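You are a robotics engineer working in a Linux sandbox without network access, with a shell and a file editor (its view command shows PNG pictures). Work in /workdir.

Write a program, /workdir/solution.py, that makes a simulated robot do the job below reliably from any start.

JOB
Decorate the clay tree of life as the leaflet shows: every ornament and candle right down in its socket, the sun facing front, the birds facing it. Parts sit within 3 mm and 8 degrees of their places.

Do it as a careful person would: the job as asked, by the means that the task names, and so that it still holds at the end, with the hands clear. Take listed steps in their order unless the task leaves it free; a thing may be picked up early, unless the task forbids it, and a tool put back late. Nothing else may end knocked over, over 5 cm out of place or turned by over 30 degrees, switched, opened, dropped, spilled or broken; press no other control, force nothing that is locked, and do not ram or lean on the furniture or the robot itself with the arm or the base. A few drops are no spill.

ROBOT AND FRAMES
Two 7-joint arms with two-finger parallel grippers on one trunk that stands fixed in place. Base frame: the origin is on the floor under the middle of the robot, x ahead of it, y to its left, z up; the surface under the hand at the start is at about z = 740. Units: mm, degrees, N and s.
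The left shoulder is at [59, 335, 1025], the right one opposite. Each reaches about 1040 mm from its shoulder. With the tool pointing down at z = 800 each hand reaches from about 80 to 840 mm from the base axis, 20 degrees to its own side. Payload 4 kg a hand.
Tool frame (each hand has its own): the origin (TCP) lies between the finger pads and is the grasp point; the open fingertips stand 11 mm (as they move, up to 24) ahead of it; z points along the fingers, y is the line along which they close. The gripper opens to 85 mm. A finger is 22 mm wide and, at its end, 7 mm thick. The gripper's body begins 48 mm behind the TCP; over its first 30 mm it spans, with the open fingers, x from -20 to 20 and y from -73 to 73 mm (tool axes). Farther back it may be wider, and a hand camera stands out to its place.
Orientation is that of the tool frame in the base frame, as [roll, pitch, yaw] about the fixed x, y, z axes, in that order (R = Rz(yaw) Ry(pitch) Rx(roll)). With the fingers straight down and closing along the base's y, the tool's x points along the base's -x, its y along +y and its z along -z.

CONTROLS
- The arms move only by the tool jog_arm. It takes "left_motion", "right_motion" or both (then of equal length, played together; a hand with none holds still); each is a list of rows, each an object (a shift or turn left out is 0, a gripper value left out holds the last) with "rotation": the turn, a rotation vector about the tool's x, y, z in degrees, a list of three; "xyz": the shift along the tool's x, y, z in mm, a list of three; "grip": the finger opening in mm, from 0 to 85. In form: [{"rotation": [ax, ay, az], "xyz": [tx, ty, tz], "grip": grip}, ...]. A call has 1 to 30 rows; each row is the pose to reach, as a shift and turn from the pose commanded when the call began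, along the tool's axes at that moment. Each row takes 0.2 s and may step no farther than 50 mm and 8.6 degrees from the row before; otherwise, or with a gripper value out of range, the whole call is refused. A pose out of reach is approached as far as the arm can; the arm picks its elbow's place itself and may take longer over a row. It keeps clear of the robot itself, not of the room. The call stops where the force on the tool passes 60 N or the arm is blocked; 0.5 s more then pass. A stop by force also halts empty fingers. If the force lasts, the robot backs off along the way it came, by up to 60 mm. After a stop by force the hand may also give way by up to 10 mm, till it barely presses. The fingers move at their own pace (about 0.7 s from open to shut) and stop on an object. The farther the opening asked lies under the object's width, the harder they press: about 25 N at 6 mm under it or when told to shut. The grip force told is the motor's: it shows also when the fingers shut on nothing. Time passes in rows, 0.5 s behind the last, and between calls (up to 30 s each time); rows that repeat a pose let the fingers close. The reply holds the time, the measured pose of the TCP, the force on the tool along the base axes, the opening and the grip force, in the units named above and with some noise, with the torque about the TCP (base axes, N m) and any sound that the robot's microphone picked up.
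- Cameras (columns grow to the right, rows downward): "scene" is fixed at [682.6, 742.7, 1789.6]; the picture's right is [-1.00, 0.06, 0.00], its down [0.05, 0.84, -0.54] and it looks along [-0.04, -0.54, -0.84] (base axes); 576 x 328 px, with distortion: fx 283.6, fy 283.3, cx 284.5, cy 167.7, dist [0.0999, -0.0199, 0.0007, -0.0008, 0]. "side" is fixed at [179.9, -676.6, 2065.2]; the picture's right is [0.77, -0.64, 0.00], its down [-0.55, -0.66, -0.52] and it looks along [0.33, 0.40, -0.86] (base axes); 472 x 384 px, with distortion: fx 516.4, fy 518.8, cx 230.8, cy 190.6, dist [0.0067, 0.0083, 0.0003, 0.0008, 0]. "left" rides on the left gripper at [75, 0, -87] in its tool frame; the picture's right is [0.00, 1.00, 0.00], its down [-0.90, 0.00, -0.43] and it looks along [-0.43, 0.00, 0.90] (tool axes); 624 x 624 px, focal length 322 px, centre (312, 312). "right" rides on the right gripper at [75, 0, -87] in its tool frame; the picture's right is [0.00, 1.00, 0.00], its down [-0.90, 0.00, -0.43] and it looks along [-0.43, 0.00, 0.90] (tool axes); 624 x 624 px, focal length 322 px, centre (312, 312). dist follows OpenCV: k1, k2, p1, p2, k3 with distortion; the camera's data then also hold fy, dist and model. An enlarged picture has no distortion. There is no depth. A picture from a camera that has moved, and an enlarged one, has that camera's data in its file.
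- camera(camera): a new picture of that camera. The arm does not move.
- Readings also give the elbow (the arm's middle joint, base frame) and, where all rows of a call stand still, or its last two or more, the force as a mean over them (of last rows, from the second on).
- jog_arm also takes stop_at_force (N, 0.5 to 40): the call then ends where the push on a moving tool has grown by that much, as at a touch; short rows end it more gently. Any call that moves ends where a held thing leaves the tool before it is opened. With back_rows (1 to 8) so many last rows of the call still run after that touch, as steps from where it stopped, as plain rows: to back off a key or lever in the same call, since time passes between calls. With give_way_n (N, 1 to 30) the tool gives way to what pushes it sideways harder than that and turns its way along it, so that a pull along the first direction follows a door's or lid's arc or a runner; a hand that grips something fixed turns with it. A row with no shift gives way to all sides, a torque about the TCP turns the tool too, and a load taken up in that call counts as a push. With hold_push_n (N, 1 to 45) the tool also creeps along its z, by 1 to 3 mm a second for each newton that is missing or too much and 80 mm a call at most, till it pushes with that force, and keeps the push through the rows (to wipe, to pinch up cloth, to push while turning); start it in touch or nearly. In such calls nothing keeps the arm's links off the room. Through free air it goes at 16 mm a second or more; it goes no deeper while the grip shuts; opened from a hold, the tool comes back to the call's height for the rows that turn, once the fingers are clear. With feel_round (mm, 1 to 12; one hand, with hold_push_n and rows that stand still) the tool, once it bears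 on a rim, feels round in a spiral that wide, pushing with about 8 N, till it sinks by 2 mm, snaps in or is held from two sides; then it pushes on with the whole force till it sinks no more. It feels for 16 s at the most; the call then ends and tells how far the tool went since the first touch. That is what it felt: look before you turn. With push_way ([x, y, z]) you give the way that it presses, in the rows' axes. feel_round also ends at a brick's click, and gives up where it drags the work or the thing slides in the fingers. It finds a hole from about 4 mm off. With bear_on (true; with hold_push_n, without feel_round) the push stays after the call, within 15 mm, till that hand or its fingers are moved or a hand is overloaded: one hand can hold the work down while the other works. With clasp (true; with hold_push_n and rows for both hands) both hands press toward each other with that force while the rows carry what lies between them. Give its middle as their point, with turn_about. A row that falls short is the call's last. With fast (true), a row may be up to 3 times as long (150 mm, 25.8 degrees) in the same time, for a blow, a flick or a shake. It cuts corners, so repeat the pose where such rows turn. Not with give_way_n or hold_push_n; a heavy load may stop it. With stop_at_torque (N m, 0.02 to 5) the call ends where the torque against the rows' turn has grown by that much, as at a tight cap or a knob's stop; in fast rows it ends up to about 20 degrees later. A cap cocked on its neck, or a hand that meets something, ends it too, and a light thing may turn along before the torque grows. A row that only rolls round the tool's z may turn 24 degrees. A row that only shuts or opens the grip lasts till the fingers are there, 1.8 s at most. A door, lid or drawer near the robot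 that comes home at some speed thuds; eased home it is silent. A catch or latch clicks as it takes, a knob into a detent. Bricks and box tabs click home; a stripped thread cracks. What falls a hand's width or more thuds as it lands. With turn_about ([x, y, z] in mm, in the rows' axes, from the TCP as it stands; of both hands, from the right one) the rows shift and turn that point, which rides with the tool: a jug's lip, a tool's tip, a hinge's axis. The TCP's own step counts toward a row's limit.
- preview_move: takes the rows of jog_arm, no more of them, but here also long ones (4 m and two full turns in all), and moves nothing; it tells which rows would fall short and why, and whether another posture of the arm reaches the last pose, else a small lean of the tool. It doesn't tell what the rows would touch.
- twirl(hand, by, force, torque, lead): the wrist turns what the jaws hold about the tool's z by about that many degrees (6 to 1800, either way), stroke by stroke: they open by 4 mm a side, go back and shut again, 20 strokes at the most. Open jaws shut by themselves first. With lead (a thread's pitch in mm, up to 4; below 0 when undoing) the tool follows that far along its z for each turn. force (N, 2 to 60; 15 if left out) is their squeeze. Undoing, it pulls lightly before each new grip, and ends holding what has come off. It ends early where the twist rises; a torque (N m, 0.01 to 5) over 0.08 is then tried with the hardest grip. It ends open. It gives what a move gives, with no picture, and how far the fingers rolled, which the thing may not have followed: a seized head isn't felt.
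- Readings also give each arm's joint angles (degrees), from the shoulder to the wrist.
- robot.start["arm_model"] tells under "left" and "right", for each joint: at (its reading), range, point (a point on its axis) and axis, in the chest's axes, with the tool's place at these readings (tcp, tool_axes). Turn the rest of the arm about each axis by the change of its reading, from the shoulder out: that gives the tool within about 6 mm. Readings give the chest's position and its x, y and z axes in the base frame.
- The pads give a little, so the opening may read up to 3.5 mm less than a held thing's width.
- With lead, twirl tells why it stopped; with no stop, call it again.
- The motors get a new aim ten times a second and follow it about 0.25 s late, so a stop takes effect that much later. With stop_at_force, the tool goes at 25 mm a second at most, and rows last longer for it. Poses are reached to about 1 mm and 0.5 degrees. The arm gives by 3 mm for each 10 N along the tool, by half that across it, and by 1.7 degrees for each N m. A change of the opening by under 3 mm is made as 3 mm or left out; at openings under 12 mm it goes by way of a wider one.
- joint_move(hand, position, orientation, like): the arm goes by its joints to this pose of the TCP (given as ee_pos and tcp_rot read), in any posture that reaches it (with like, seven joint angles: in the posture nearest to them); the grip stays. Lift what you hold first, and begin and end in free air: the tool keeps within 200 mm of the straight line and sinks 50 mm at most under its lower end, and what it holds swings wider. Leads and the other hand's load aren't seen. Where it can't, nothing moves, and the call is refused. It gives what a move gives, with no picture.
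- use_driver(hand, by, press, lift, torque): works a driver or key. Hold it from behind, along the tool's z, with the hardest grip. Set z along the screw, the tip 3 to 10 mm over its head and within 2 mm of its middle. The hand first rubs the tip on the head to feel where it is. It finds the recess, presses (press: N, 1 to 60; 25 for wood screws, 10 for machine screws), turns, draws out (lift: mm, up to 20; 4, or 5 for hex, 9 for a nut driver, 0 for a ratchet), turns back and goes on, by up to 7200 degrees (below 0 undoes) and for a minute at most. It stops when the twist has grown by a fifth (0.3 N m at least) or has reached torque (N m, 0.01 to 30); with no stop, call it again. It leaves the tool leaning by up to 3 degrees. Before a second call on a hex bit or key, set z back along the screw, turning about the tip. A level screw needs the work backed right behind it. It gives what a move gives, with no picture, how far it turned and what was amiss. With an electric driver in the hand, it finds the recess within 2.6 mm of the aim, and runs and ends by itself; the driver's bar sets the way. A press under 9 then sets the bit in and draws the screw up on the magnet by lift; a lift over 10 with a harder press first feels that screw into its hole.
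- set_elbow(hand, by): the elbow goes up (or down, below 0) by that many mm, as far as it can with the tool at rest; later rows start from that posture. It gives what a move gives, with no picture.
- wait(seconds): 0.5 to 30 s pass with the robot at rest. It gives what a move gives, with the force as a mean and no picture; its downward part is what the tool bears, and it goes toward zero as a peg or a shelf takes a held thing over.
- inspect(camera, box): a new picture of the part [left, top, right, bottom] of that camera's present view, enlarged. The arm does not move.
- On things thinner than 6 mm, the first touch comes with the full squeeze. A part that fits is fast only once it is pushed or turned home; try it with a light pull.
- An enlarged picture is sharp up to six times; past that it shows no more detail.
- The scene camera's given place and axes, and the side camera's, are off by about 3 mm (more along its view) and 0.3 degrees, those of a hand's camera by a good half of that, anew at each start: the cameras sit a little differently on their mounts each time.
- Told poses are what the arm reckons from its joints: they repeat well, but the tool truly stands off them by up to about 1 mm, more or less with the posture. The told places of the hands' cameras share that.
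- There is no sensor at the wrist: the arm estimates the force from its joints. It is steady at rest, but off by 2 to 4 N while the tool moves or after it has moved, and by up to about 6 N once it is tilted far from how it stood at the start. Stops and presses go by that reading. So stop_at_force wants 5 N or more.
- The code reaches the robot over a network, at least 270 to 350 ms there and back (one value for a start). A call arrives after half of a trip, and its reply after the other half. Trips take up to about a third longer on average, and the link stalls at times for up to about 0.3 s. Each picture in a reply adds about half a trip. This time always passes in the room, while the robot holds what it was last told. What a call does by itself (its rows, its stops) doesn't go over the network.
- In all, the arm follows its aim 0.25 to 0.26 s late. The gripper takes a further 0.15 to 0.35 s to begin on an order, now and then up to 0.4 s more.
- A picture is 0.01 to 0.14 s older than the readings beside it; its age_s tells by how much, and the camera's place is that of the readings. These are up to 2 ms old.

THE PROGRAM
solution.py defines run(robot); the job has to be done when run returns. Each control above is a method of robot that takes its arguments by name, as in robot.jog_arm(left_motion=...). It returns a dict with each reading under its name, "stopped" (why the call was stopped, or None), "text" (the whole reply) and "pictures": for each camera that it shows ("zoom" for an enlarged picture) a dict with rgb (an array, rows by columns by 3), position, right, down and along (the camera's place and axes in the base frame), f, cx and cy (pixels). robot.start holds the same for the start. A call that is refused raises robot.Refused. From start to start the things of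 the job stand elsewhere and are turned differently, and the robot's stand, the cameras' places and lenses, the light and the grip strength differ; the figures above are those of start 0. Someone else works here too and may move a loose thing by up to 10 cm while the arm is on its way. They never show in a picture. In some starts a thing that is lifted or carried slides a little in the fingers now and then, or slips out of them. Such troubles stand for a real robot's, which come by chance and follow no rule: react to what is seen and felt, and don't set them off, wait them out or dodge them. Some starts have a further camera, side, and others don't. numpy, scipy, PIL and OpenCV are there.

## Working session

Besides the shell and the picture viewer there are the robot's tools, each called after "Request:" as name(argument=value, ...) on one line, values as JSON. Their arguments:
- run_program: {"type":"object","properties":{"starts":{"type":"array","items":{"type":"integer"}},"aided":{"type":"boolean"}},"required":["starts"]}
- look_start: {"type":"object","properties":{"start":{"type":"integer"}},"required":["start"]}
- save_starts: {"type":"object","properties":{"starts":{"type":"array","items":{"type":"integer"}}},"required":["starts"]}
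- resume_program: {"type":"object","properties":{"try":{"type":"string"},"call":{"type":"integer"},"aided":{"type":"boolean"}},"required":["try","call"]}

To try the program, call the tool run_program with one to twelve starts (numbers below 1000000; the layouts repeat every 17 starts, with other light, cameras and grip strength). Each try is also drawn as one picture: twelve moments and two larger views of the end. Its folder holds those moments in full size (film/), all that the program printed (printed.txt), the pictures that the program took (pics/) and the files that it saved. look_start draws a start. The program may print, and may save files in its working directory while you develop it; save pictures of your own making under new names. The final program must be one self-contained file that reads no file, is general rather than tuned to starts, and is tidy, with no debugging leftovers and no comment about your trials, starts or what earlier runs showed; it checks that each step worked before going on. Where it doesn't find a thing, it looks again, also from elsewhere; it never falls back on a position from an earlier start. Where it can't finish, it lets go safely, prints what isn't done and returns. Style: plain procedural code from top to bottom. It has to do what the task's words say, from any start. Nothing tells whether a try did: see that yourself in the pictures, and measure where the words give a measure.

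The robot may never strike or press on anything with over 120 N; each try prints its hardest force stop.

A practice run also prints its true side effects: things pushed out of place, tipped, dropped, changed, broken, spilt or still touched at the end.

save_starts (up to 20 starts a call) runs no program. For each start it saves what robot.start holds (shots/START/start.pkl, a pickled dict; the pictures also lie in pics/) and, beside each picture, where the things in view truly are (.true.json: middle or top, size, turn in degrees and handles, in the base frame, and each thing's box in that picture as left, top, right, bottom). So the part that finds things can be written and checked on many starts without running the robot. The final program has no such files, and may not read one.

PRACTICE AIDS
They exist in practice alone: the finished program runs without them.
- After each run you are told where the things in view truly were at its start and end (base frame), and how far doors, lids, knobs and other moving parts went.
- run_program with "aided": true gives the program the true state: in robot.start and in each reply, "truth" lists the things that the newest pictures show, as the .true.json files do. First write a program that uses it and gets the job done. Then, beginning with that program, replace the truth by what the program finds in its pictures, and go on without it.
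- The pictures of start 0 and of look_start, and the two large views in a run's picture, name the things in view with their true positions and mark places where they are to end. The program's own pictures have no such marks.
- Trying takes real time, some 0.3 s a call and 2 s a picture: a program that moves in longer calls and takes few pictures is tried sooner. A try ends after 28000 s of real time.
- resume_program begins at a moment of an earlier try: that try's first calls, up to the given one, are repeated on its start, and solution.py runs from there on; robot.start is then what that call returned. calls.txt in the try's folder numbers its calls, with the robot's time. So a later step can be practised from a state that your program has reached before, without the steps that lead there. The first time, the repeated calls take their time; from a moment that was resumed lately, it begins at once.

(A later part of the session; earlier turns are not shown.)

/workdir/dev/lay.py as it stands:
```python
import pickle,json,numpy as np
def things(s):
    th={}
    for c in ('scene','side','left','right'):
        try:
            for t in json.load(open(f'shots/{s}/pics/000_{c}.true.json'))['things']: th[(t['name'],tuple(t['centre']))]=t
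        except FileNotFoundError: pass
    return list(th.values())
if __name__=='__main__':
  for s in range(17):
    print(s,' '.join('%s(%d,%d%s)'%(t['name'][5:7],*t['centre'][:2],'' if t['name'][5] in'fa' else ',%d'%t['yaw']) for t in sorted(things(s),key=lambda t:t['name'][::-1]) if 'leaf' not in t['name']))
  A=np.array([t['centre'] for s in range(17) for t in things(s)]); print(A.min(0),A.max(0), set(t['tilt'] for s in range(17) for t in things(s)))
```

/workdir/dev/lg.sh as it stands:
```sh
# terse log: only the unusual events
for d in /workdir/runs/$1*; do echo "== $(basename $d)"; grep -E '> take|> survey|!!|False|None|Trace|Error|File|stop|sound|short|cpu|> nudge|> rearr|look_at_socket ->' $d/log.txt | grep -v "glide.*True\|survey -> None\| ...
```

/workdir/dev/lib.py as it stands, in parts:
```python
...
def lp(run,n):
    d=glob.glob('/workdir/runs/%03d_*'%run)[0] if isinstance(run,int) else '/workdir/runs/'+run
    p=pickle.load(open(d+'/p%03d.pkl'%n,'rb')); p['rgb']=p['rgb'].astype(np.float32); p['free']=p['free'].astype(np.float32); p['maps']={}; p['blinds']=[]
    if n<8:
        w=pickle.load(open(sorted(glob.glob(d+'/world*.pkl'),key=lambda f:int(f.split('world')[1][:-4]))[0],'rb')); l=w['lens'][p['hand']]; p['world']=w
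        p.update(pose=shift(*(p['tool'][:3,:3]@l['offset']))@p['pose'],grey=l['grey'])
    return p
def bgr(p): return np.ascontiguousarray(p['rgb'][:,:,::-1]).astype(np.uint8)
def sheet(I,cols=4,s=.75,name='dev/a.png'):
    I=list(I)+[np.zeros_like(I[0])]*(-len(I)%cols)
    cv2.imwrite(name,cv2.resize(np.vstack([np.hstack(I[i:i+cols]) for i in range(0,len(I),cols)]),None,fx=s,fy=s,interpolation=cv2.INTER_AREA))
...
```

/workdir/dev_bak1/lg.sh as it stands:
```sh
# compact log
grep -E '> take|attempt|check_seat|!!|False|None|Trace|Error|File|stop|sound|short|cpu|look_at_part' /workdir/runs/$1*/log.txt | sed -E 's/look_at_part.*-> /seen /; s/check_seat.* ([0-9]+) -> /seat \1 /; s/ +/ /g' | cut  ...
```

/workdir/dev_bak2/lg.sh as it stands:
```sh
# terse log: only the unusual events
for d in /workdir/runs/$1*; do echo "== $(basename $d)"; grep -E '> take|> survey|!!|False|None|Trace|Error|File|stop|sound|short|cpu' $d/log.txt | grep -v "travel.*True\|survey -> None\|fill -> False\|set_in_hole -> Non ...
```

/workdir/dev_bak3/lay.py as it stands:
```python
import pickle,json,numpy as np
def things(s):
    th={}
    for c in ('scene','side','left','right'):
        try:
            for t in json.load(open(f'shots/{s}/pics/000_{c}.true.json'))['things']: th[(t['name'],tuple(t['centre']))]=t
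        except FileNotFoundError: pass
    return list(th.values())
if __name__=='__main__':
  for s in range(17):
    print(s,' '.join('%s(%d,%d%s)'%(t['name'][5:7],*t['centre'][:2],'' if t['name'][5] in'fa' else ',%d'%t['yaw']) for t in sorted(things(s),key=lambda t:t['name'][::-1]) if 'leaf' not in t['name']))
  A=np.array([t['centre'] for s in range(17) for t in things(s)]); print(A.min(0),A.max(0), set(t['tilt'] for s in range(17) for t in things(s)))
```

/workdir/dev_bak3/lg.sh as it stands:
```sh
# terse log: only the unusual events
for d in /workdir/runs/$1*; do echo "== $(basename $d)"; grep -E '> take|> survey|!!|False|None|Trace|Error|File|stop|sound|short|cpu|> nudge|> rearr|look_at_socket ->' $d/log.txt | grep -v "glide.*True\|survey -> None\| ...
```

Request:
run_program(starts=[17,18,19,20,21,22], aided=true)

```text
start 17: the program ran to its end; ended at 1056 s after 545 calls; force stops 0; side effects: none; picture: runs/019_start17/film.png
truly, at the start (base frame, mm): clay tree middle [651.0, 103.0, 832.0], turned -44.0 degrees; clay apple middle [485.0, 453.0, 764.0], turned -21.0 degrees; clay apple middle [598.0, -144.0, 764.0], turned -3.0 degrees; clay flower middle [585.0, 569.0, 762.0], turned -52.0 degrees; clay flower middle [540.0, -322.0, 762.0], turned 21.0 degrees; clay leaf middle [595.0, 332.0, 776.0], turned -90.0 degrees; clay leaf middle [710.0, -136.0, 776.0], turned -108.0 degrees; clay flower middle [522.0, 353.0, 762.0], turned -91.0 degrees; clay flower middle [748.0, -370.0, 762.0], turned -39.0 degrees; clay flower middle [896.0, 263.0, 762.0], turned -53.0 degrees; clay flower middle [489.0, -243.0, 762.0], turned -51.0 degrees; clay leaf middle [665.0, 400.0, 776.0], turned -90.0 degrees; clay leaf middle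 [843.0, -180.0, 776.0], turned -108.0 degrees; clay sun middle [735.0, 400.0, 778.0], turned -90.0 degrees; clay bird middle [665.0, 469.0, 773.0], turned -90.0 degrees; clay bird middle [756.0, -222.0, 773.0], turned -108.0 degrees
truly, at the end (base frame, mm): clay tree middle [651.0, 103.0, 832.0], turned -44.0 degrees; clay apple middle [583.0, 77.0, 818.0], turned -24.0 degrees; clay apple middle [629.0, 34.0, 818.0], turned -6.0 degrees; clay flower middle [538.0, 120.0, 811.0], turned -45.0 degrees; clay flower middle [674.0, -9.0, 811.0], turned 16.0 degrees; clay leaf middle [495.0, 162.0, 814.0], turned 136.0 degrees; clay leaf middle [717.0, -50.0, 814.0], turned 136.0 degrees; clay flower middle [619.0, 119.0, 871.0], turned -104.0 degrees; clay flower middle [668.0, 72.0, 871.0], turned -45.0 degrees; clay flower middle [571.0, 164.0, 861.0], turned -42.0 degrees; clay flower middle [716.0, 27.0, 861.0], turned -42.0 degrees; clay leaf middle [764.0, -19.0, 854.0], turned -44.0 degrees; clay leaf middle [524.0, 210.0, 854.0], turned -44.0 degrees; clay sun middle [682.0, 135.0, 941.0], turned -45.0 degrees; clay bird middle [632.0, 183.0, 921.0], turned -43.0 degrees; clay bird middle [732.0, 88.0, 921.0], turned 137.0 degrees
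Every ornament and candle is in its socket.

start 18: the program ran to its end; ended at 958 s after 481 calls; force stops 0; side effects: none; picture: runs/019_start18/film.png
truly, at the start (base frame, mm): clay tree middle [657.0, 142.0, 832.0], turned 107.0 degrees; clay apple middle [682.0, 598.0, 764.0], turned 178.0 degrees; clay apple middle [737.0, -326.0, 764.0], turned 0.0 degrees; clay flower middle [465.0, 393.0, 762.0], turned -53.0 degrees; clay flower middle [472.0, -167.0, 762.0], turned 14.0 degrees; clay leaf middle [566.0, 379.0, 776.0], turned -93.0 degrees; clay leaf middle [561.0, -107.0, 776.0], turned -98.0 degrees; clay flower middle [483.0, 240.0, 762.0], turned -22.0 degrees; clay flower middle [785.0, -147.0, 762.0], turned 78.0 degrees; clay flower middle [621.0, 602.0, 762.0], turned -11.0 degrees; clay flower middle [486.0, 160.0, 762.0], turned -145.0 degrees; clay leaf middle [639.0, 444.0, 776.0], turned -93.0 degrees; clay leaf middle [699.0, -127.0, 776.0], turned -98.0 degrees; clay sun middle [709.0, 440.0, 778.0], turned -93.0 degrees; clay bird middle [642.0, 512.0, 773.0], turned -93.0 degrees; clay bird middle [621.0, -183.0, 773.0], turned -98.0 degrees
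truly, at the end (base frame, mm): clay tree middle [657.0, 142.0, 832.0], turned 107.0 degrees; clay apple middle [709.0, 192.0, 818.0], turned 124.0 degrees; clay apple middle [728.0, 131.0, 818.0], turned 6.0 degrees; clay flower middle [691.0, 251.0, 811.0], turned -74.0 degrees; clay flower middle [746.0, 71.0, 811.0], turned 49.0 degrees; clay leaf middle [764.0, 14.0, 814.0], turned -72.0 degrees; clay leaf middle [715.0, -14.0, 854.0], turned -73.0 degrees; clay flower middle [657.0, 178.0, 871.0], turned -74.0 degrees; clay flower middle [676.0, 113.0, 871.0], turned 107.0 degrees; clay flower middle [637.0, 241.0, 861.0], turned -14.0 degrees; clay flower middle [696.0, 50.0, 861.0], turned -134.0 degrees; clay leaf middle [674.0, 308.0, 814.0], turned -73.0 degrees; clay leaf middle [618.0, 304.0, 854.0], turned -72.0 degrees; clay sun middle [614.0, 129.0, 941.0], turned -74.0 degrees; clay bird middle [594.0, 195.0, 921.0], turned -73.0 degrees; clay bird middle [634.0, 63.0, 921.0], turned 107.0 degrees
Every ornament and candle is in its socket.

start 19: the program ran to its end; ended at 1329 s after 688 calls; force stops 0; side effects: none; picture: runs/019_start19/film.png
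truly, at the start (base frame, mm): clay tree middle [599.0, -108.0, 832.0], turned -99.0 degrees; clay apple middle [768.0, 242.0, 764.0], turned -76.0 degrees; clay apple middle [425.0, -566.0, 764.0], turned 143.0 degrees; clay flower middle [477.0, 360.0, 762.0], turned 38.0 degrees; clay flower middle [706.0, -395.0, 762.0], turned 61.0 degrees; clay leaf middle [514.0, 137.0, 776.0], turned -93.0 degrees; clay leaf middle [495.0, -332.0, 776.0], turned -90.0 degrees; clay flower middle [745.0, 131.0, 762.0], turned -92.0 degrees; clay flower middle [419.0, -285.0, 762.0], turned 66.0 degrees; clay flower middle [416.0, -8.0, 762.0], turned -136.0 degrees; clay flower middle [445.0, -137.0, 762.0], turned 28.0 degrees; clay leaf middle [587.0, 201.0, 776.0], turned -93.0 degrees; clay leaf middle [635.0, -332.0, 776.0], turned -90.0 degrees; clay sun middle [657.0, 198.0, 778.0], turned -93.0 degrees; clay bird middle [591.0, 270.0, 773.0], turned -93.0 degrees; clay bird middle [565.0, -399.0, 773.0], turned -90.0 degrees
truly, at the end (base frame, mm): clay tree middle [594.0, -107.0, 832.0], turned -96.0 degrees; clay apple middle [532.0, -69.0, 818.0], turned -70.0 degrees; clay apple middle [526.0, -133.0, 818.0], turned -172.0 degrees; clay flower middle [539.0, -7.0, 811.0], turned 25.0 degrees; clay flower middle [520.0, -194.0, 811.0], turned 24.0 degrees; clay leaf middle [545.0, 52.0, 814.0], turned -95.0 degrees; clay leaf middle [514.0, -254.0, 814.0], turned -96.0 degrees; clay flower middle [587.0, -73.0, 871.0], turned -95.0 degrees; clay flower middle [581.0, -140.0, 871.0], turned 85.0 degrees; clay flower middle [594.0, -7.0, 861.0], turned -156.0 degrees; clay flower middle [574.0, -206.0, 861.0], turned 24.0 degrees; clay leaf middle [600.0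, 59.0, 854.0], turned -95.0 degrees; clay leaf middle [567.0, -271.0, 854.0], turned -96.0 degrees; clay sun middle [639.0, -112.0, 941.0], turned -97.0 degrees; clay bird middle [646.0, -44.0, 921.0], turned -95.0 degrees; clay bird middle [632.0, -181.0, 921.0], turned 84.0 degrees
Not in place: candle

start 20: the program ran to its end; ended at 1234 s after 605 calls; force stops 0; side effects: none; picture: runs/019_start20/film.png
truly, at the start (base frame, mm): clay tree middle [681.0, -93.0, 832.0], turned -165.0 degrees; clay apple middle [566.0, 358.0, 764.0], turned -33.0 degrees; clay apple middle [626.0, -237.0, 750.0], turned -136.0 degrees; clay flower middle [807.0, 99.0, 762.0], turned -113.0 degrees; clay flower middle [823.0, -289.0, 762.0], turned 132.0 degrees; clay leaf middle [595.0, 235.0, 776.0], turned -91.0 degrees; clay leaf middle [595.0, -282.0, 776.0], turned -90.0 degrees; clay flower middle [823.0, 297.0, 762.0], turned 118.0 degrees; clay flower middle [512.0, -350.0, 762.0], turned -15.0 degrees; clay flower middle [554.0, 88.0, 762.0], turned -39.0 degrees; clay flower middle [703.0, -520.0, 762.0], turned -169.0 degrees; clay leaf middle [666.0, 302.0, 776.0], turned -91.0 degrees; clay leaf middle [735.0, -282.0, 776.0], turned -90.0 degrees; clay sun middle [736.0, 300.0, 778.0], turned -91.0 degrees; clay bird middle [668.0, 371.0, 773.0], turned -91.0 degrees; clay bird middle [665.0, -349.0, 773.0], turned -90.0 degrees
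truly, at the end (base frame, mm): clay tree middle [681.0, -93.0, 832.0], turned -165.0 degrees; clay apple middle [695.0, -22.0, 818.0], turned 122.0 degrees; clay apple middle [633.0, -39.0, 818.0], turned 107.0 degrees; clay flower middle [755.0, -6.0, 811.0], turned -103.0 degrees; clay flower middle [573.0, -55.0, 811.0], turned 136.0 degrees; clay leaf middle [515.0, -71.0, 814.0], turned -166.0 degrees; clay leaf middle [518.0, -127.0, 854.0], turned -166.0 degrees; clay flower middle [711.0, -75.0, 871.0], turned 136.0 degrees; clay flower middle [645.0, -93.0, 871.0], turned 14.0 degrees; clay flower middle [775.0, -57.0, 861.0], turned -44.0 degrees; clay flower middle [582.0, -110.0, 861.0], turned -166.0 degrees; clay leaf middle [812.0, 10.0, 814.0], turned -165.0 degrees; clay leaf middle [839.0, -40.0, 854.0], turned -169.0 degrees; clay sun middle [693.0, -137.0, 941.0], turned -164.0 degrees; clay bird middle [759.0, -119.0, 921.0], turned -165.0 degrees; clay bird middle [626.0, -155.0, 921.0], turned 15.0 degrees
Every ornament and candle is in its socket.

start 21: the program ran to its end; ended at 869 s after 457 calls; force stops 0; side effects: none; picture: runs/019_start21/film.png
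truly, at the start (base frame, mm): clay tree middle [637.0, -2.0, 832.0], turned -144.0 degrees; clay apple middle [474.0, 211.0, 764.0], turned -41.0 degrees; clay apple middle [435.0, -314.0, 764.0], turned -131.0 degrees; clay flower middle [827.0, 238.0, 762.0], turned 140.0 degrees; clay flower middle [461.0, -224.0, 762.0], turned -51.0 degrees; clay leaf middle [545.0, 282.0, 776.0], turned -90.0 degrees; clay leaf middle [545.0, -232.0, 776.0], turned -90.0 degrees; clay flower middle [443.0, 279.0, 762.0], turned -51.0 degrees; clay flower middle [768.0, -369.0, 762.0], turned 42.0 degrees; clay flower middle [669.0, 521.0, 762.0], turned -132.0 degrees; clay flower middle [794.0, -227.0, 762.0], turned -6.0 degrees; clay leaf middle [615.0, 350.0, 776.0], turned -90.0 degrees; clay leaf middle [685.0, -232.0, 776.0], turned -90.0 degrees; clay sun middle [685.0, 350.0, 778.0], turned -90.0 degrees; clay bird middle [615.0, 419.0, 773.0], turned -90.0 degrees; clay bird middle [615.0, -299.0, 773.0], turned -90.0 degrees
truly, at the end (base frame, mm): clay tree middle [637.0, -2.0, 832.0], turned -144.0 degrees; clay apple middle [625.0, 70.0, 818.0], turned -45.0 degrees; clay apple middle [573.0, 32.0, 818.0], turned -135.0 degrees; clay flower middle [674.0, 106.0, 811.0], turned 156.0 degrees; clay flower middle [523.0, -5.0, 811.0], turned -24.0 degrees; clay leaf middle [723.0, 142.0, 814.0], turned -144.0 degrees; clay leaf middle [474.0, -40.0, 814.0], turned 36.0 degrees; clay flower middle [658.0, 26.0, 871.0], turned -24.0 degrees; clay flower middle [604.0, -14.0, 871.0], turned 35.0 degrees; clay flower middle [712.0, 65.0, 861.0], turned -143.0 degrees; clay flower middle [550.0, -53.0, 861.0], turned -24.0 degrees; clay leaf middle [765.0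, 104.0, 854.0], turned -143.0 degrees; clay leaf middle [497.0, -92.0, 854.0], turned -145.0 degrees; clay sun middle [663.0, -38.0, 941.0], turned -142.0 degrees; clay bird middle [719.0, 3.0, 921.0], turned -143.0 degrees; clay bird middle [608.0, -79.0, 921.0], turned 36.0 degrees
Every ornament and candle is in its socket.

start 22: the program ran to its end; ended at 1007 s after 540 calls; force stops 0; side effects: none; picture: runs/019_start22/film.png
truly, at the start (base frame, mm): clay tree middle [635.0, 125.0, 832.0], turned -90.0 degrees; clay apple middle [839.0, 519.0, 764.0], turned 177.0 degrees; clay apple middle [794.0, -74.0, 764.0], turned 144.0 degrees; clay flower middle [498.0, 274.0, 762.0], turned -61.0 degrees; clay flower middle [748.0, -143.0, 762.0], turned -116.0 degrees; clay leaf middle [624.0, 362.0, 776.0], turned -81.0 degrees; clay leaf middle [525.0, -96.0, 776.0], turned -115.0 degrees; clay flower middle [483.0, 165.0, 762.0], turned 119.0 degrees; clay flower middle [765.0, 1.0, 762.0], turned 100.0 degrees; clay flower middle [483.0, 397.0, 762.0], turned -109.0 degrees; clay flower middle [495.0, -284.0, 752.0], turned 127.0 degrees; clay leaf middle [683.0, 440.0, 776.0], turned -81.0 degrees; clay leaf middle [652.0, -155.0, 776.0], turned -115.0 degrees; clay sun middle [752.0, 451.0, 778.0], turned -81.0 degrees; clay bird middle [672.0, 508.0, 773.0], turned -81.0 degrees; clay bird middle [560.0, -186.0, 773.0], turned -115.0 degrees
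truly, at the end (base frame, mm): clay tree middle [635.0, 125.0, 832.0], turned -90.0 degrees; clay apple middle [570.0, 157.0, 818.0], turned -154.0 degrees; clay apple middle [570.0, 93.0, 818.0], turned 133.0 degrees; clay flower middle [570.0, 219.0, 811.0], turned -90.0 degrees; clay flower middle [570.0, 31.0, 811.0], turned -150.0 degrees; clay leaf middle [570.0, 279.0, 814.0], turned -91.0 degrees; clay leaf middle [570.0, -29.0, 814.0], turned -90.0 degrees; clay flower middle [625.0, 159.0, 871.0], turned 150.0 degrees; clay flower middle [625.0, 91.0, 871.0], turned 88.0 degrees; clay flower middle [625.0, 225.0, 861.0], turned -90.0 degrees; clay flower middle [625.0, 25.0, 861.0], turned -150.0 degrees; clay leaf middle [625.0, 291.0, 854.0], turned -90.0 degrees; clay leaf middle [625.0, -41.0, 854.0], turned -90.0 degrees; clay sun middle [680.0, 125.0, 941.0], turned -92.0 degrees; clay bird middle [680.0, 194.0, 921.0], turned -91.0 degrees; clay bird middle [680.0, 56.0, 921.0], turned 90.0 degrees
Every ornament and candle is in its socket.
```

```bash
cd /workdir; sh dev/lg.sh 019 150
```

```text
== 019_start17
 > take way(right leaf w24 c13.6 to socket10) pic74
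 #311 t612 jog 14 [519.9 206.9 892.9]  w 24.0 gf 19.8 stop 11 
 #317 t622 jog 14 [520.2 206.8 892.6]  w 24.0 gf 20.5 stop 11 
 #323 t631 jog 14 [522.2 207.7 894.2]  w 24.0 gf 20.0 stop 10 
 #329 t642 jog 14 [518.8 205.4 891.8]  w 24.0 gf 20.0 stop 14 
 #339 t658 jog 14 [519.9 206.1 891.6]  w 24.0 gf 20.2 stop 10 
 #345 t667 jog 14 [520.7 207.7 893.9]  w 24.0 gf 20.3 stop 8 
 #351 t677 jog 14 [520.5 207.0 893.5]  w 24.0 gf 20.2 stop 11 
 > take way(right bird w20 c29.2 to rackT(709.4 -137.5 746.2 y150.0 l0.0)) pic113
[survey]
cpu 72
== 019_start18
 > take way(right apple w28 c19.4 to rackT(551.6 -175.3 746.0 y0.0 l0.0)) pic26
[survey]
 > take way(right candle w14 c0.1 to socket15) pic109
 look_at_socket -> (apple T(708.5 191.1 792.9 y104.9 l1.0) sunk1 sc0.91, True)
cpu 72
== 019_start19
 > take way(left candle w14 c0.0 to socket15) pic80
 check_seat  15 (None, False)
[survey]
 > take way(right bird w20 c4.9 to socket14) pic112
 > nudge candle T(738.4 -29.2 747.3 y139.9 l88.1) sunk0 sc0.72
[survey]
 glide left [410.0 470.0 1070.0 33.2 10.0 0.0] None -> False [12.6 74.7 17.7 34.4 -61.8 86.0 -68.8]
 > rearrange left [410.0 470.0 1070.0 33.2 10.0 0.0]
 > nudge candle T(743.9 -38.8 748.5 y142.1 l88.0) sunk0 sc0.63
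[survey]
 glide left [410.0 470.0 1070.0 33.2 10.0 0.0] None -> False [9.4 76.8 2.4 28.6 -47.3 84.1 -74.6]
 > rearrange left [410.0 470.0 1070.0 33.2 10.0 0.0]
 > nudge candle T(750.0 -45.8 745.8 y145.9 l86.8) sunk0 sc0.55
 glide left [689.0 37.0 819.4 255.0 45.0 0.0] 14.00 -> False [-21.7 2.7 -1.9 100.2 2.8 67.6 165.9]
 > rearrange left [689.0 37.0 819.4 255.0 45.0 0.0]
[survey]
 glide left [410.0 470.0 1070.0 33.2 10.0 0.0] None -> False [5.1 80.3 -26.8 23.7 -18.6 81.3 -82.5]
 > rearrange left [410.0 470.0 1070.0 33.2 10.0 0.0]
 > nudge candle T(755.7 -56.2 743.9 y143.5 l85.5) sunk0 sc0.51
[survey]
 > nudge candle T(756.0 -56.1 743.9 y141.2 l85.2) sunk0 sc0.54
[survey]
 > nudge candle T(756.0 -56.4 743.9 y143.1 l85.5) sunk0 sc0.52
[survey]
 > nudge candle T(755.9 -56.1 743.8 y143.8 l85.3) sunk0 sc0.52
[survey]
cpu 114
== 019_start20
 > take way(right apple w28 c39.9 to tableT(572.7 -511.6 743.7 y-166.1 l72.5)) pic36
[survey]
 > rearrange right [472.9 -523.5 805.5 -171.6 -51.1 0.2]
 > take way(right leaf w7 c40.8 to rackT(664.0 233.9 746.0 y60.0 l0.0)) pic94
 > take way(left leaf w24 c23.9 to socket10) pic99
 check_seat  10 (leaf T(839.1 -40.7 823.7 y-173.8 l0.9) sunk1 sc0.89, False)
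[survey]
 look_at_socket -> (leaf T(838.9 -40.4 823.1 y-168.5 l0.5) sunk1 sc0.88, True)
[survey]
cpu 140
== 019_start21
[survey]
cpu 55
== 019_start22
 > take way(right pink flower w36 c2.3 to socket9) pic51
 check_seat  9 (pink flower T(624.9 24.5 839.0 y-115.1 l0.5) sunk1 sc0.88, False)
[survey]
 check_seat  9 (pink flower T(625.5 24.1 839.3 y-115.2 l0.9) sunk1 sc0.89, False)
 look_at_socket -> (pink flower T(625.5 24.1 839.3 y-115.2 l0.9) sunk1 sc0.89, False)
 > take way(right bird w20 c26.4 to rackT(466.1 -220.9 746.0 y60.0 l0.0)) pic114
[survey]
cpu 101
```

View /workdir/runs/019_start19/film.png

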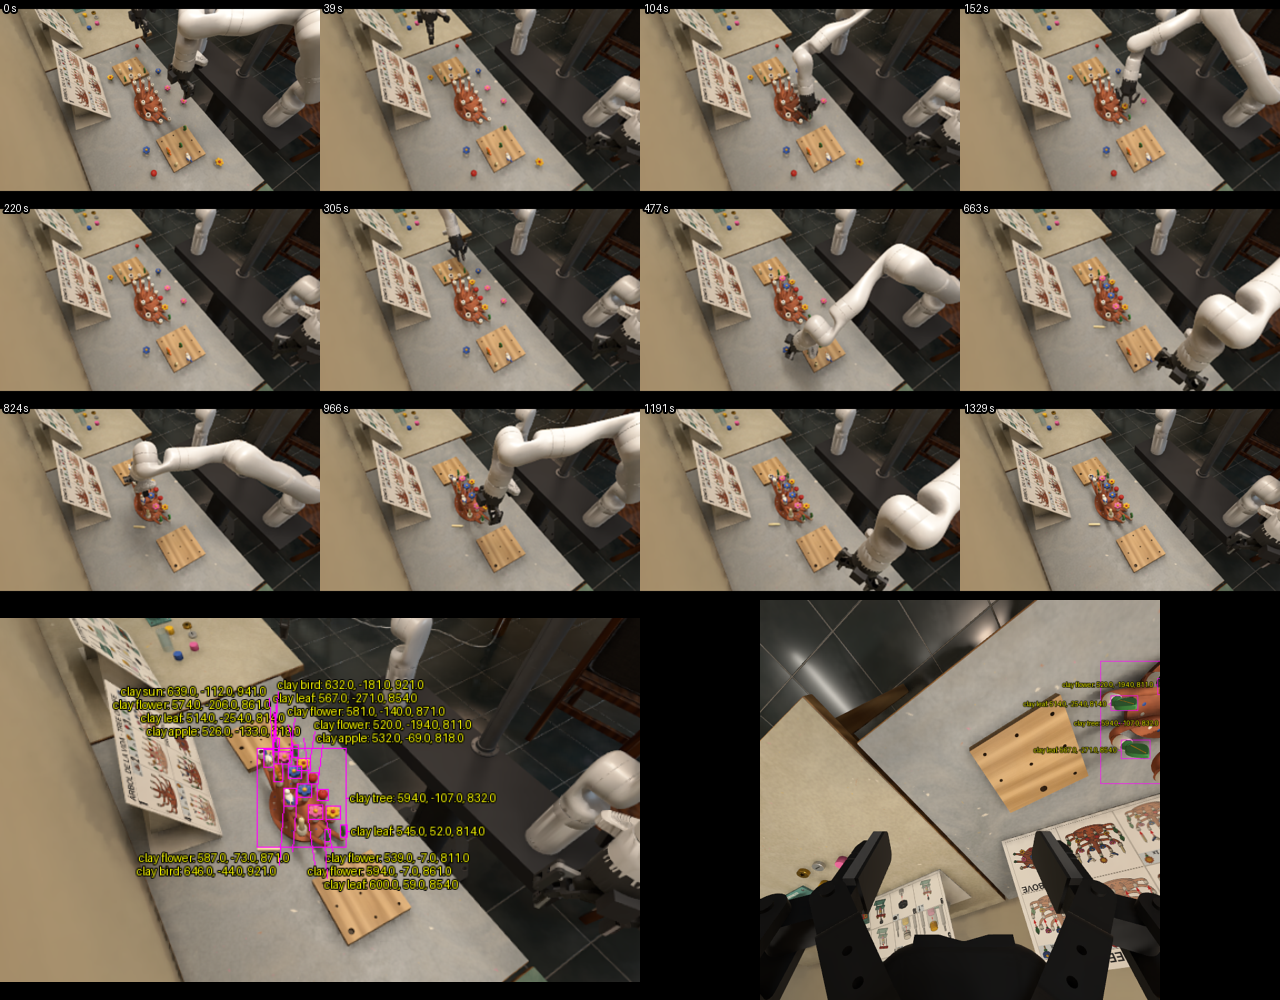

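```bash
cd /workdir && n=$(grep -n "take .*candle w14 c0.0.*socket15" runs/019_start19/log.txt | head -1 | cut -d: -f1); sed -n "$((n-1)),$((n+24))p" runs/019_start19/log.txt | cut -c1-200; grep "  tree T" runs/019_start19/log.txt | cut -c1-60; python3 - <<'E'
import sys; sys.path.insert(0,'dev')
from lib import *
sheet([bgr(lp('019_start19',n)) for n in range(80,88)],4,.5)
E
```

```text
 look_at_part (pic80) candle T(662.6 264.3 742.3 y-0.0 l0.5) sunk1 sc0.77 -> True from candle T(659.8 265.9 743.3 y-0.0 l0.2) sunk1 sc0.74
 > take  way(left candle w14 c0.0 pick[655.9 269.4 806.9 320.1 21.8 -0.2] to socket15) pic80
    #324 t617 jog 12 [658.1 267.6 805.8] F [-0.3 1.2 -0.7] w 28.0 gf 0.1 
  look_at_part (pic80, pic81) candle T(662.6 264.1 742.5 y0.0 l0.9) sunk1 sc0.69 -> True from candle T(662.6 264.3 742.3 y-0.0 l0.5) sunk1 sc0.77
    #326 t620 jog 4 [658.0 267.9 806.1] F [-0.2 0.9 -0.7] w 28.0 gf 0.1 
    #327 t621 jog 1 [657.3 268.8 806.1] F [0.5 0.5 -0.2] w 13.6 gf 17.6 
 take -> True
 > set_in_hole  socket15 [661.2 23.1 935.3 320.8 22.0 0.4]
  glide  left [661.2 23.1 998.8 320.8 22.0 0.4] None -> True [41.2 39.8 34.0 66.7 -33.4 60.7 -146.5]
     fit attempt d [-0.1 0.0 -0.2] rot [-0.3 -0.0 -0.1] sup 0.96
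  look_in_hand  pic82 -> True candle held T(18.3 -0.4 61.5 y138.0 l158.2)
     fit look_at_holder d [-0.1 -0.3 -0.6] rot [0.1 -0.0 -0.0] sup 0.94
  look_at_holder  (pic82) T(600.0 -107.9 740.1 y-99.2 l0.0) socket15 -> T(600.0 -108.2 739.5 y-99.2 l0.1)
     fit attempt d [-0.4 0.4 0.4] rot [0.2 0.1 -0.3] sup 0.74
     fit attempt d [9.0 -5.8 -10.3] rot [-9.8 -14.6 0.4] sup 0.83
     fit attempt d [11.9 -7.7 -9.8] rot [-11.7 -17.3 0.2] sup 0.85
     fit attempt d [-0.2 0.4 -6.1] rot [-0.4 -0.5 -0.1] sup 0.59
     fit attempt d [-7.5 6.3 3.7] rot [6.1 6.8 0.0] sup 0.71
     fit attempt d [1.9 0.1 -8.5] rot [-3.0 -6.2 0.6] sup 0.80
     fit attempt d [0.2 1.3 -1.4] rot [-1.5 -4.2 0.6] sup 0.82
     fit attempt d [22.1 -15.7 -17.5] rot [-21.6 -30.0 0.1] sup 0.88
     fit attempt d [10.3 -7.8 -15.5] rot [-10.2 -13.2 -0.1] sup 0.57
     fit attempt d [7.9 -6.2 -7.2] rot [-8.0 -9.8 -0.3] sup 0.62
     fit attempt d [-15.5 12.7 10.3] rot [12.5 15.0 -0.0] sup 0.83
     fit attempt d [-8.5 8.3 -1.4] rot [4.8 3.5 1.3] sup 0.64
     fit attempt d [-5.4 6.2 -3.7] rot [3.5 1.3 0.9] sup 0.70
  tree T(600.0 -107.9 740.1 y-99.2 l0.0) racks (T(588.9 201.
  tree T(599.9 -107.9 740.2 y-99.1 l0.0) racks (T(589.2 201.
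  tree T(597.3 -106.8 740.2 y-97.1 l0.0) racks (T(589.7 201.
  tree T(595.2 -107.3 740.0 y-95.9 l0.1) racks (T(589.6 201.
  tree T(594.7 -107.4 740.0 y-95.7 l0.0) racks (T(589.5 201.
  tree T(594.7 -107.5 740.2 y-95.7 l0.0) racks (T(589.6 201.
  tree T(594.8 -107.5 739.9 y-95.7 l0.0) racks (T(589.7 201.
  tree T(594.7 -107.7 739.8 y-95.7 l0.0) racks (T(589.5 201.
  tree T(594.8 -107.5 740.0 y-95.7 l0.0) racks (T(589.6 201.
```

View /workdir/dev/a.png

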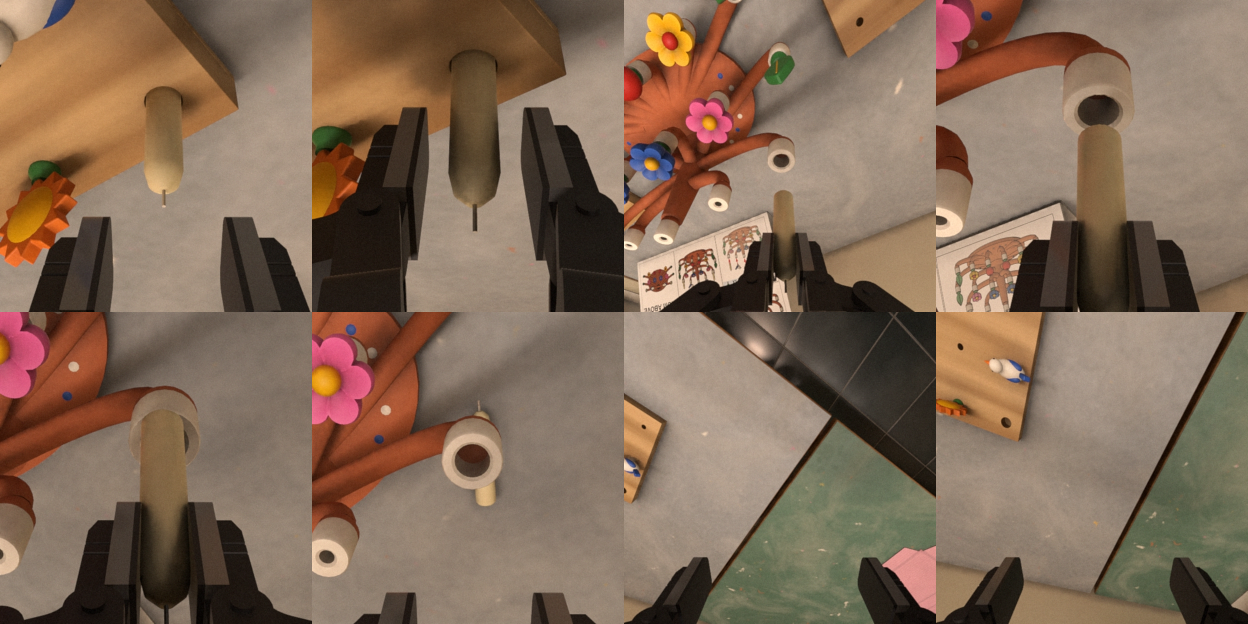

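```bash
cd /workdir && n=$(grep -n "take .*candle w14 c0.0.*socket15" runs/019_start19/log.txt | head -1 | cut -d: -f1); sed -n "$((n+25)),$((n+62))p" runs/019_start19/log.txt | grep -v "fit attempt" | cut -c1-200 | head -12; echo; cat > dev/sl.py <<'E'
# all in-hand looks at which the multi-start changed the pose, or the pose changed much
import glob,re,sys
import numpy as np
for d in sorted(sum((glob.glob('/workdir/runs/%s_*'%a) for a in sys.argv[1:]),[])):
    att=[]
    for l in open(d+'/log.txt'):
        m=re.search(r'fit attempt d \[(.*?)\] rot \[(.*?)\] sup (\S+)',l)
        if m: att.append((np.array(m[1].split(),float),np.array(m[2].split(),float),float(m[3])))
        elif 'look_in_hand' in l:
            best=att[0]
            for a in att[1:]:
                if a[2]>best[2]+.07: best=a
            if best is not att[0] or np.abs(best[1]).max()>4 or np.linalg.norm(best[0])>3 or best[2]<.6:
                print(d[-11:],' '.join(l.split()[1:])[:46].split('held')[0],'first',att[0][0],att[0][1],att[0][2],'' if best is att[0] else ('-> %s %s %s'%best))
            att=[]
E
python3 dev/sl.py 014 016 017 019 | cut -c1-190
```

```text
  look_in_hand  pic83 -> True candle held T(12.2 0.6 75.0 y139.7 l175.6)
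     fit look_at_holder d [0.1 0.2 -0.0] rot [0.2 -0.0 0.0] sup 0.93
  look_at_holder  (pic82, pic83) T(600.0 -108.2 739.5 y-99.2 l0.1) socket15 -> T(600.0 -108.0 739.5 y-99.2 l0.3)
    #335 t638 jog 14 [671.3 15.2 958.6] F [0.7 -0.4 1.3] w 13.6 gf 17.2 
    #336 t640 jog 8 [671.0 15.2 950.6] F [1.8 -0.3 5.1] w 13.6 gf 17.3 
  look_in_hand  pic84 True -> True candle held T(21.3 0.2 80.5 y138.2 l165.7)
    #338 t642 jog 1 [671.0 15.0 950.5] F [1.2 -0.3 1.3] w 28.0 gf 0.0 
 set_in_hole -> T(600.0 -108.0 739.5 y-99.2 l0.3)
 check_seat (pic85) T(600.0 -108.0 739.5 y-99.2 l0.3) 15 -> (None, False)
fill -> False
> survey 
  glide  left [410.0 470.0 1070.0 33.2 10.0 0.0] None -> True [-22.7 2.5 -2.3 100.3 2.3 67.6 166.5]

/014_start1 pic54 leaf  first [-0.7 -0.3  0.6] [-0.  -0.2 -0.4] 0.78 -> [-5.6 -1.8  5.5] [-4.5 12.2 -6.3] 0.86
/014_start1 pic69 bird  first [-0.9  3.   0.1] [0.1 0.1 0. ] 0.96 
014_start13 pic21 apple  first [-2.5 -3.7  0.8] [-5.2  4.5  1.9] 0.97 
014_start13 pic45 blue flower  first [ 0.1 -0.1 -0.4] [-0.4 -0.7 -6.1] 0.99 
/014_start2 pic51 apple  first [4.8 2.3 0.3] [ 2.6 -4.9 -0.2] 0.96 
/014_start2 pic75 blue flower  first [ 0.4  0.2 -0.3] [-0.7 -0.8  8.1] 0.98 
/014_start2 pic89 candle  first [0.7 9.9 0.8] [ 7.9 -0.1  0.2] 0.85 
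/014_start2 pic92 bird  first [-4.9 -0.9  0.8] [ 0.4  8.1 -0.6] 0.98 
/014_start2 pic100 bird  first [ 3.9 -1.2  1.6] [-0.9 -7.  -1.4] 0.93 
/014_start4 pic17 apple  first [ 0.5 -4.8  0.3] [-7.4  0.6  1.9] 0.97 
/014_start4 pic25 yellow flower  first [ 0.8 -0.   0.2] [ 0.1 -0.7  7.1] 0.93 
/014_start5 pic209 candle  first [ 1.6 -3.1 -0.4] [-2.7 -1.1  0.1] 0.86 
/014_start5 pic217 sun  first [-0.2 -1.8  0.3] [-1.4  0.1  0. ] 0.74 -> [-0.2 -5.6 -3.7] [-0.4  0.2 -0.3] 0.83
/014_start6 pic109 bird  first [2.3 3.3 0.6] [ 0.2 -3.9  0.4] 0.97 
/014_start6 pic113 candle  first [ 2.3  2.  -0.2] [ 1.5 -1.5 -0.5] 0.96 
/014_start9 pic53 apple  first [ 1.2 -1.6 -3.7] [1.4 1.2 0.7] 0.98 
/014_start9 pic57 yellow flower  first [ 1.8 -1.4 -3.3] [0.4 1.7 1. ] 0.9 
/014_start9 pic61 leaf  first [ 0.3  2.9 -2. ] [ 3.2 -0.3  0.6] 0.92 
/014_start9 pic76 apple  first [ 1.2 -2.2 -3.9] [ 0.7  1.5 -0.5] 0.98 
/014_start9 pic80 yellow flower  first [ 1.8 -0.9 -3.7] [ 1.   1.9 -0.4] 0.89 
/014_start9 pic84 leaf  first [-0.1  3.7 -2.4] [ 4.8 -0.   0.5] 0.83 
/014_start9 pic101 apple  first [ 1.2 -1.1 -3.2] [ 1.7  1.2 -0.3] 0.98 
/014_start9 pic105 yellow flower  first [ 1.9 -0.9 -2.2] [1.1 1.8 1.2] 0.9 
/014_start9 pic109 leaf  first [ 0.4  3.8 -2.1] [ 4.6 -0.6  0.7] 0.84 
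/014_start9 pic124 apple  first [ 1.5 -1.4 -3.4] [ 1.4  0.7 -0.1] 1.0 
/014_start9 pic128 yellow flower  first [ 1.7 -0.4 -3. ] [1.3 1.2 0.6] 0.91 
/014_start9 pic132 leaf  first [ 0.3  3.1 -1.8] [ 3.  -0.4  0.4] 0.92 
/014_start9 pic149 leaf  first [0.4 4.  0.3] [ 5.2 -1.1 -0.4] 0.28 -> [  0.3  -3.  -10.4] [ 2.  -0.4 -0.1] 1.0
/014_start9 pic153 candle  first [ 2.5 -1.7 -1. ] [-1.7 -2.2  1.2] 0.84 
/014_start9 pic161 sun  first [-0.2  0.3 -1.2] [ 1.7  0.3 -0. ] 0.72 -> [-0.3  3.4 -4.8] [-0.1  0.3  0.6] 0.8
/014_start9 pic162 sun  first [ 1.  -3.9 -2.6] [ 0.3 -1.  -1.1] 0.95 
/014_start9 pic173 apple  first [ 1.4 -1.2 -3.5] [ 1.9  1.  -0.3] 0.99 
/014_start9 pic177 yellow flower  first [ 1.3 -0.7 -2.8] [ 0.7  1.5 -0.5] 0.9 
/014_start9 pic181 leaf  first [ 0.2  3.4 -1.8] [ 3.7 -0.4  0.5] 0.93 
016_start13 pic32 -> True yellow flower  first [ 0.  -0.  -0.1] [-0.2 -0.3  1.4] 0.61 -> [-0.1 -0.4  4.3] [-0.6 -0.9 20.5] 0.86
016_start13 pic33 True -> True yellow flower  first [-0.2 -0.1  0.1] [0.2 0.1 4.3] 0.92 
016_start13 pic110 -> True sun  first [ 0.1 -0.1 -0.8] [-0.  -0.1 -1. ] 0.74 -> [-1.2  5.9 -4.5] [11.8  2.4 -0.6] 0.82
016_start13 pic112 True -> True sun  first [-0.1  0.5  0.5] [-0.3  0.1  0.3] 0.74 -> [ 0.3 -2.6  1.7] [-0.3  0.2 -0.6] 0.82
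016_start13 pic115 -> True bird  first [-0.  -2.4 -0.5] [-7.9  0.  -0.1] 0.85 
016_start13 pic123 True -> True bird  first [ 0.   0.4 -0.1] [ 0.1 -0.1  0. ] 0.58 
016_start13 pic138 -> True candle  first [ 0.1  4.9 -0.6] [ 2.6  0.3 -0.1] 0.84 
/016_start4 pic34 -> True leaf  first [ 0.7  0.5 -4.3] [-0.5  1.3  0.7] 0.97 
/016_start4 pic70 True -> False pink flower  first [ 1.1 -0.6  0.3] [ 0.4 -0.9  2.4] 0.34 
/016_start4 pic72 -> True pink flower  first [-1.8 -1.6  3.1] [-2.8  2.1 -2.3] 0.88 
/016_start4 pic77 -> True leaf  first [ 1.   0.8 -3.1] [ 0.3 -0.3 -0.1] 0.98 
/016_start4 pic82 -> True candle  first [ 2.3 -2.6  0. ] [-1.7 -1.4  0.3] 0.96 
/016_start5 pic20 -> True apple  first [-4.2  3.2  1.5] [ 5.6  5.8 -1.8] 0.96 
/016_start5 pic80 -> True pink flower  first [-1.1 -2.5  0.8] [-3.6  2.3 -0.6] 0.72 -> [-3.7 -8.7  1.8] [-13.2   4.8 -14.8] 0.91
/016_start5 pic105 -> True candle  first [ 2.7  2.1 -0.3] [ 1.5 -1.4 -0.4] 1.0 
/016_start5 pic107 True -> True candle  first [-4.3 -2.5 -0.5] [-2.9  4.9 -1.3] 0.91 
/016_start5 pic115 -> True sun  first [-0.3 -2.1 -1.4] [-3.   0.3  0. ] 0.78 -> [-0.2 10.7 -6.9] [22.5  0.6  0.7] 0.86
/016_start5 pic116 -> True sun  first [0.  2.7 2.7] [ 0.4  0.3 -0.2] 0.85 
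/016_start5 pic124 -> True bird  first [-2.6 -2.5  0.4] [0.2 4.4 0.6] 0.86 
/016_start6 pic71 True -> True candle  first [-4.1  2.1 -0.1] [2.  4.  0.9] 0.84 
/016_start9 pic29 -> True yellow flower  first [ 0.6 -0.7 -0.5] [-0.8 -0.9 -7.3] 0.88 
/016_start9 pic70 -> True pink flower  first [-0.3 -0.4 -0.5] [-0.3  0.1 -5.5] 0.89 
/016_start9 pic80 -> True candle  first [ 0.9 -3.  -1.2] [-2.5 -0.6 -0.2] 0.98 
017_start10 pic102 True -> True bird  first [-0.  -0.1  0.5] [ 1.4 -0.7  1.5] 0.6 -> [ 0.1  8.2 -1.1] [24.4 -0.8  3.3] 0.67
017_start11 pic92 -> True candle  first [0.4 3.  0. ] [ 1.9 -0.5 -0.1] 0.94 
017_start11 pic94 True -> True candle  first [-0.5 -3.5 -0.2] [-3.1  0.6  0.3] 0.93 
017_start11 pic106 True -> True sun  first [ 0.2 -0.  -0.4] [ 0.6 -1.  -1.7] 0.68 -> [-0.2 -3.5  0.7] [ 0.1 -0.8 -0.6] 0.83
017_start11 pic112 True -> True bird  first [0.1 1.3 1. ] [ 3.4 -0.9  1.5] 0.48 
017_start12 pic10 -> True leaf  first [-0.1  1.1 -3.2] [ 1.2  0.2 -0.2] 0.98 
017_start12 pic84 True -> True candle  first [-2.3  2.5 -0.1] [2.5 2.3 1.2] 0.93 
017_start14 pic22 -> True apple  first [3.6 0.4 0.6] [ 2.4 -4.9 -1.2] 0.95 
017_start14 pic109 -> True candle  first [ 0.6 -4.4 -0.1] [-2.6 -0.3  0.3] 0.92 
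017_start14 pic135 True -> True candle  first [-3.1 -4.8 -0.3] [-4.6  3.1  1.2] 0.95 
017_start15 pic18 True -> True yellow flower  first [-0.1 -0.1  0.1] [ 0.2 -0.6  8. ] 0.86 
017_start15 pic49 -> True yellow flower  first [ 2.9 -1.1 -0.5] [ 0.1 -0.1  0.2] 0.88 
017_start15 pic113 -> True bird  first [-0.6 -2.8  0.8] [-4.4 -0.4  0.2] 0.86 
019_start17 pic110 -> True sun  first [-0.1  0.1  0.1] [ 0.   0.1 -0.7] 0.71 -> [ 6.4 -6.3  2.9] [-8.4 -8.4  0.2] 0.84
019_start18 pic10 -> True leaf  first [ 0.5 -0.9 -4.2] [ 0.9 -0.  -0.1] 1.0 
019_start18 pic22 -> True apple  first [-4.8 -0.7  0.5] [-0.2  7.5  1.9] 0.98 
019_start18 pic51 -> True leaf  first [ 0.2 -1.  -3.6] [-1.2 -0.3 -0.3] 0.98 
019_start18 pic99 -> True sun  first [ 0.1 -0.5 -1. ] [-1.4 -0.4  0.1] 0.78 -> [ 0.7 -2.6 -3.7] [0.2 0.1 0.3] 0.87
019_start19 pic83 -> True candle  first [-0.4  0.4  0.4] [ 0.2  0.1 -0.3] 0.74 -> [  9.   -5.8 -10.3] [ -9.8 -14.6   0.4] 0.83
019_start19 pic84 True -> True candle  first [-1.1  1.1 -0.9] [ 1.3  1.4 -0.2] 0.74 -> [-7.   5.  -6.1] [5.8 8.2 0.5] 0.88
019_start20 pic142 True -> True candle  first [-2.3  2.4 -0.4] [2.2 2.1 0.9] 0.86 
019_start22 pic34 -> True yellow flower  first [ 2.2 -0.2  2.6] [ 1.5 -1.4 -0.5] 0.88 
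019_start22 pic55 True -> True pink flower  first [-0.2  0.2  0.1] [ 0.3  0.2 -2.6] 0.65 -> [-0.4  1.   0.9] [  1.3  -1.3 -15.7] 0.85
019_start22 pic100 True -> True candle  first [-5.1  2.7 -0.3] [2.4 4.7 0.7] 0.88 
019_start22 pic104 -> True bird  first [ 3.1 -0.1  0.7] [-0.2 -5.4  1.4] 0.95 
019_start22 pic110 -> True sun  first [-0.  -1.6 -2. ] [-2.9  0.1 -0. ] 0.78 -> [-0.1 -5.5 -2.1] [-2.4  0.3  0.7] 0.86
019_start22 pic129 True -> True candle  first [-1.1 -3.  -0.3] [-2.9  1.2  0.4] 0.95 
```

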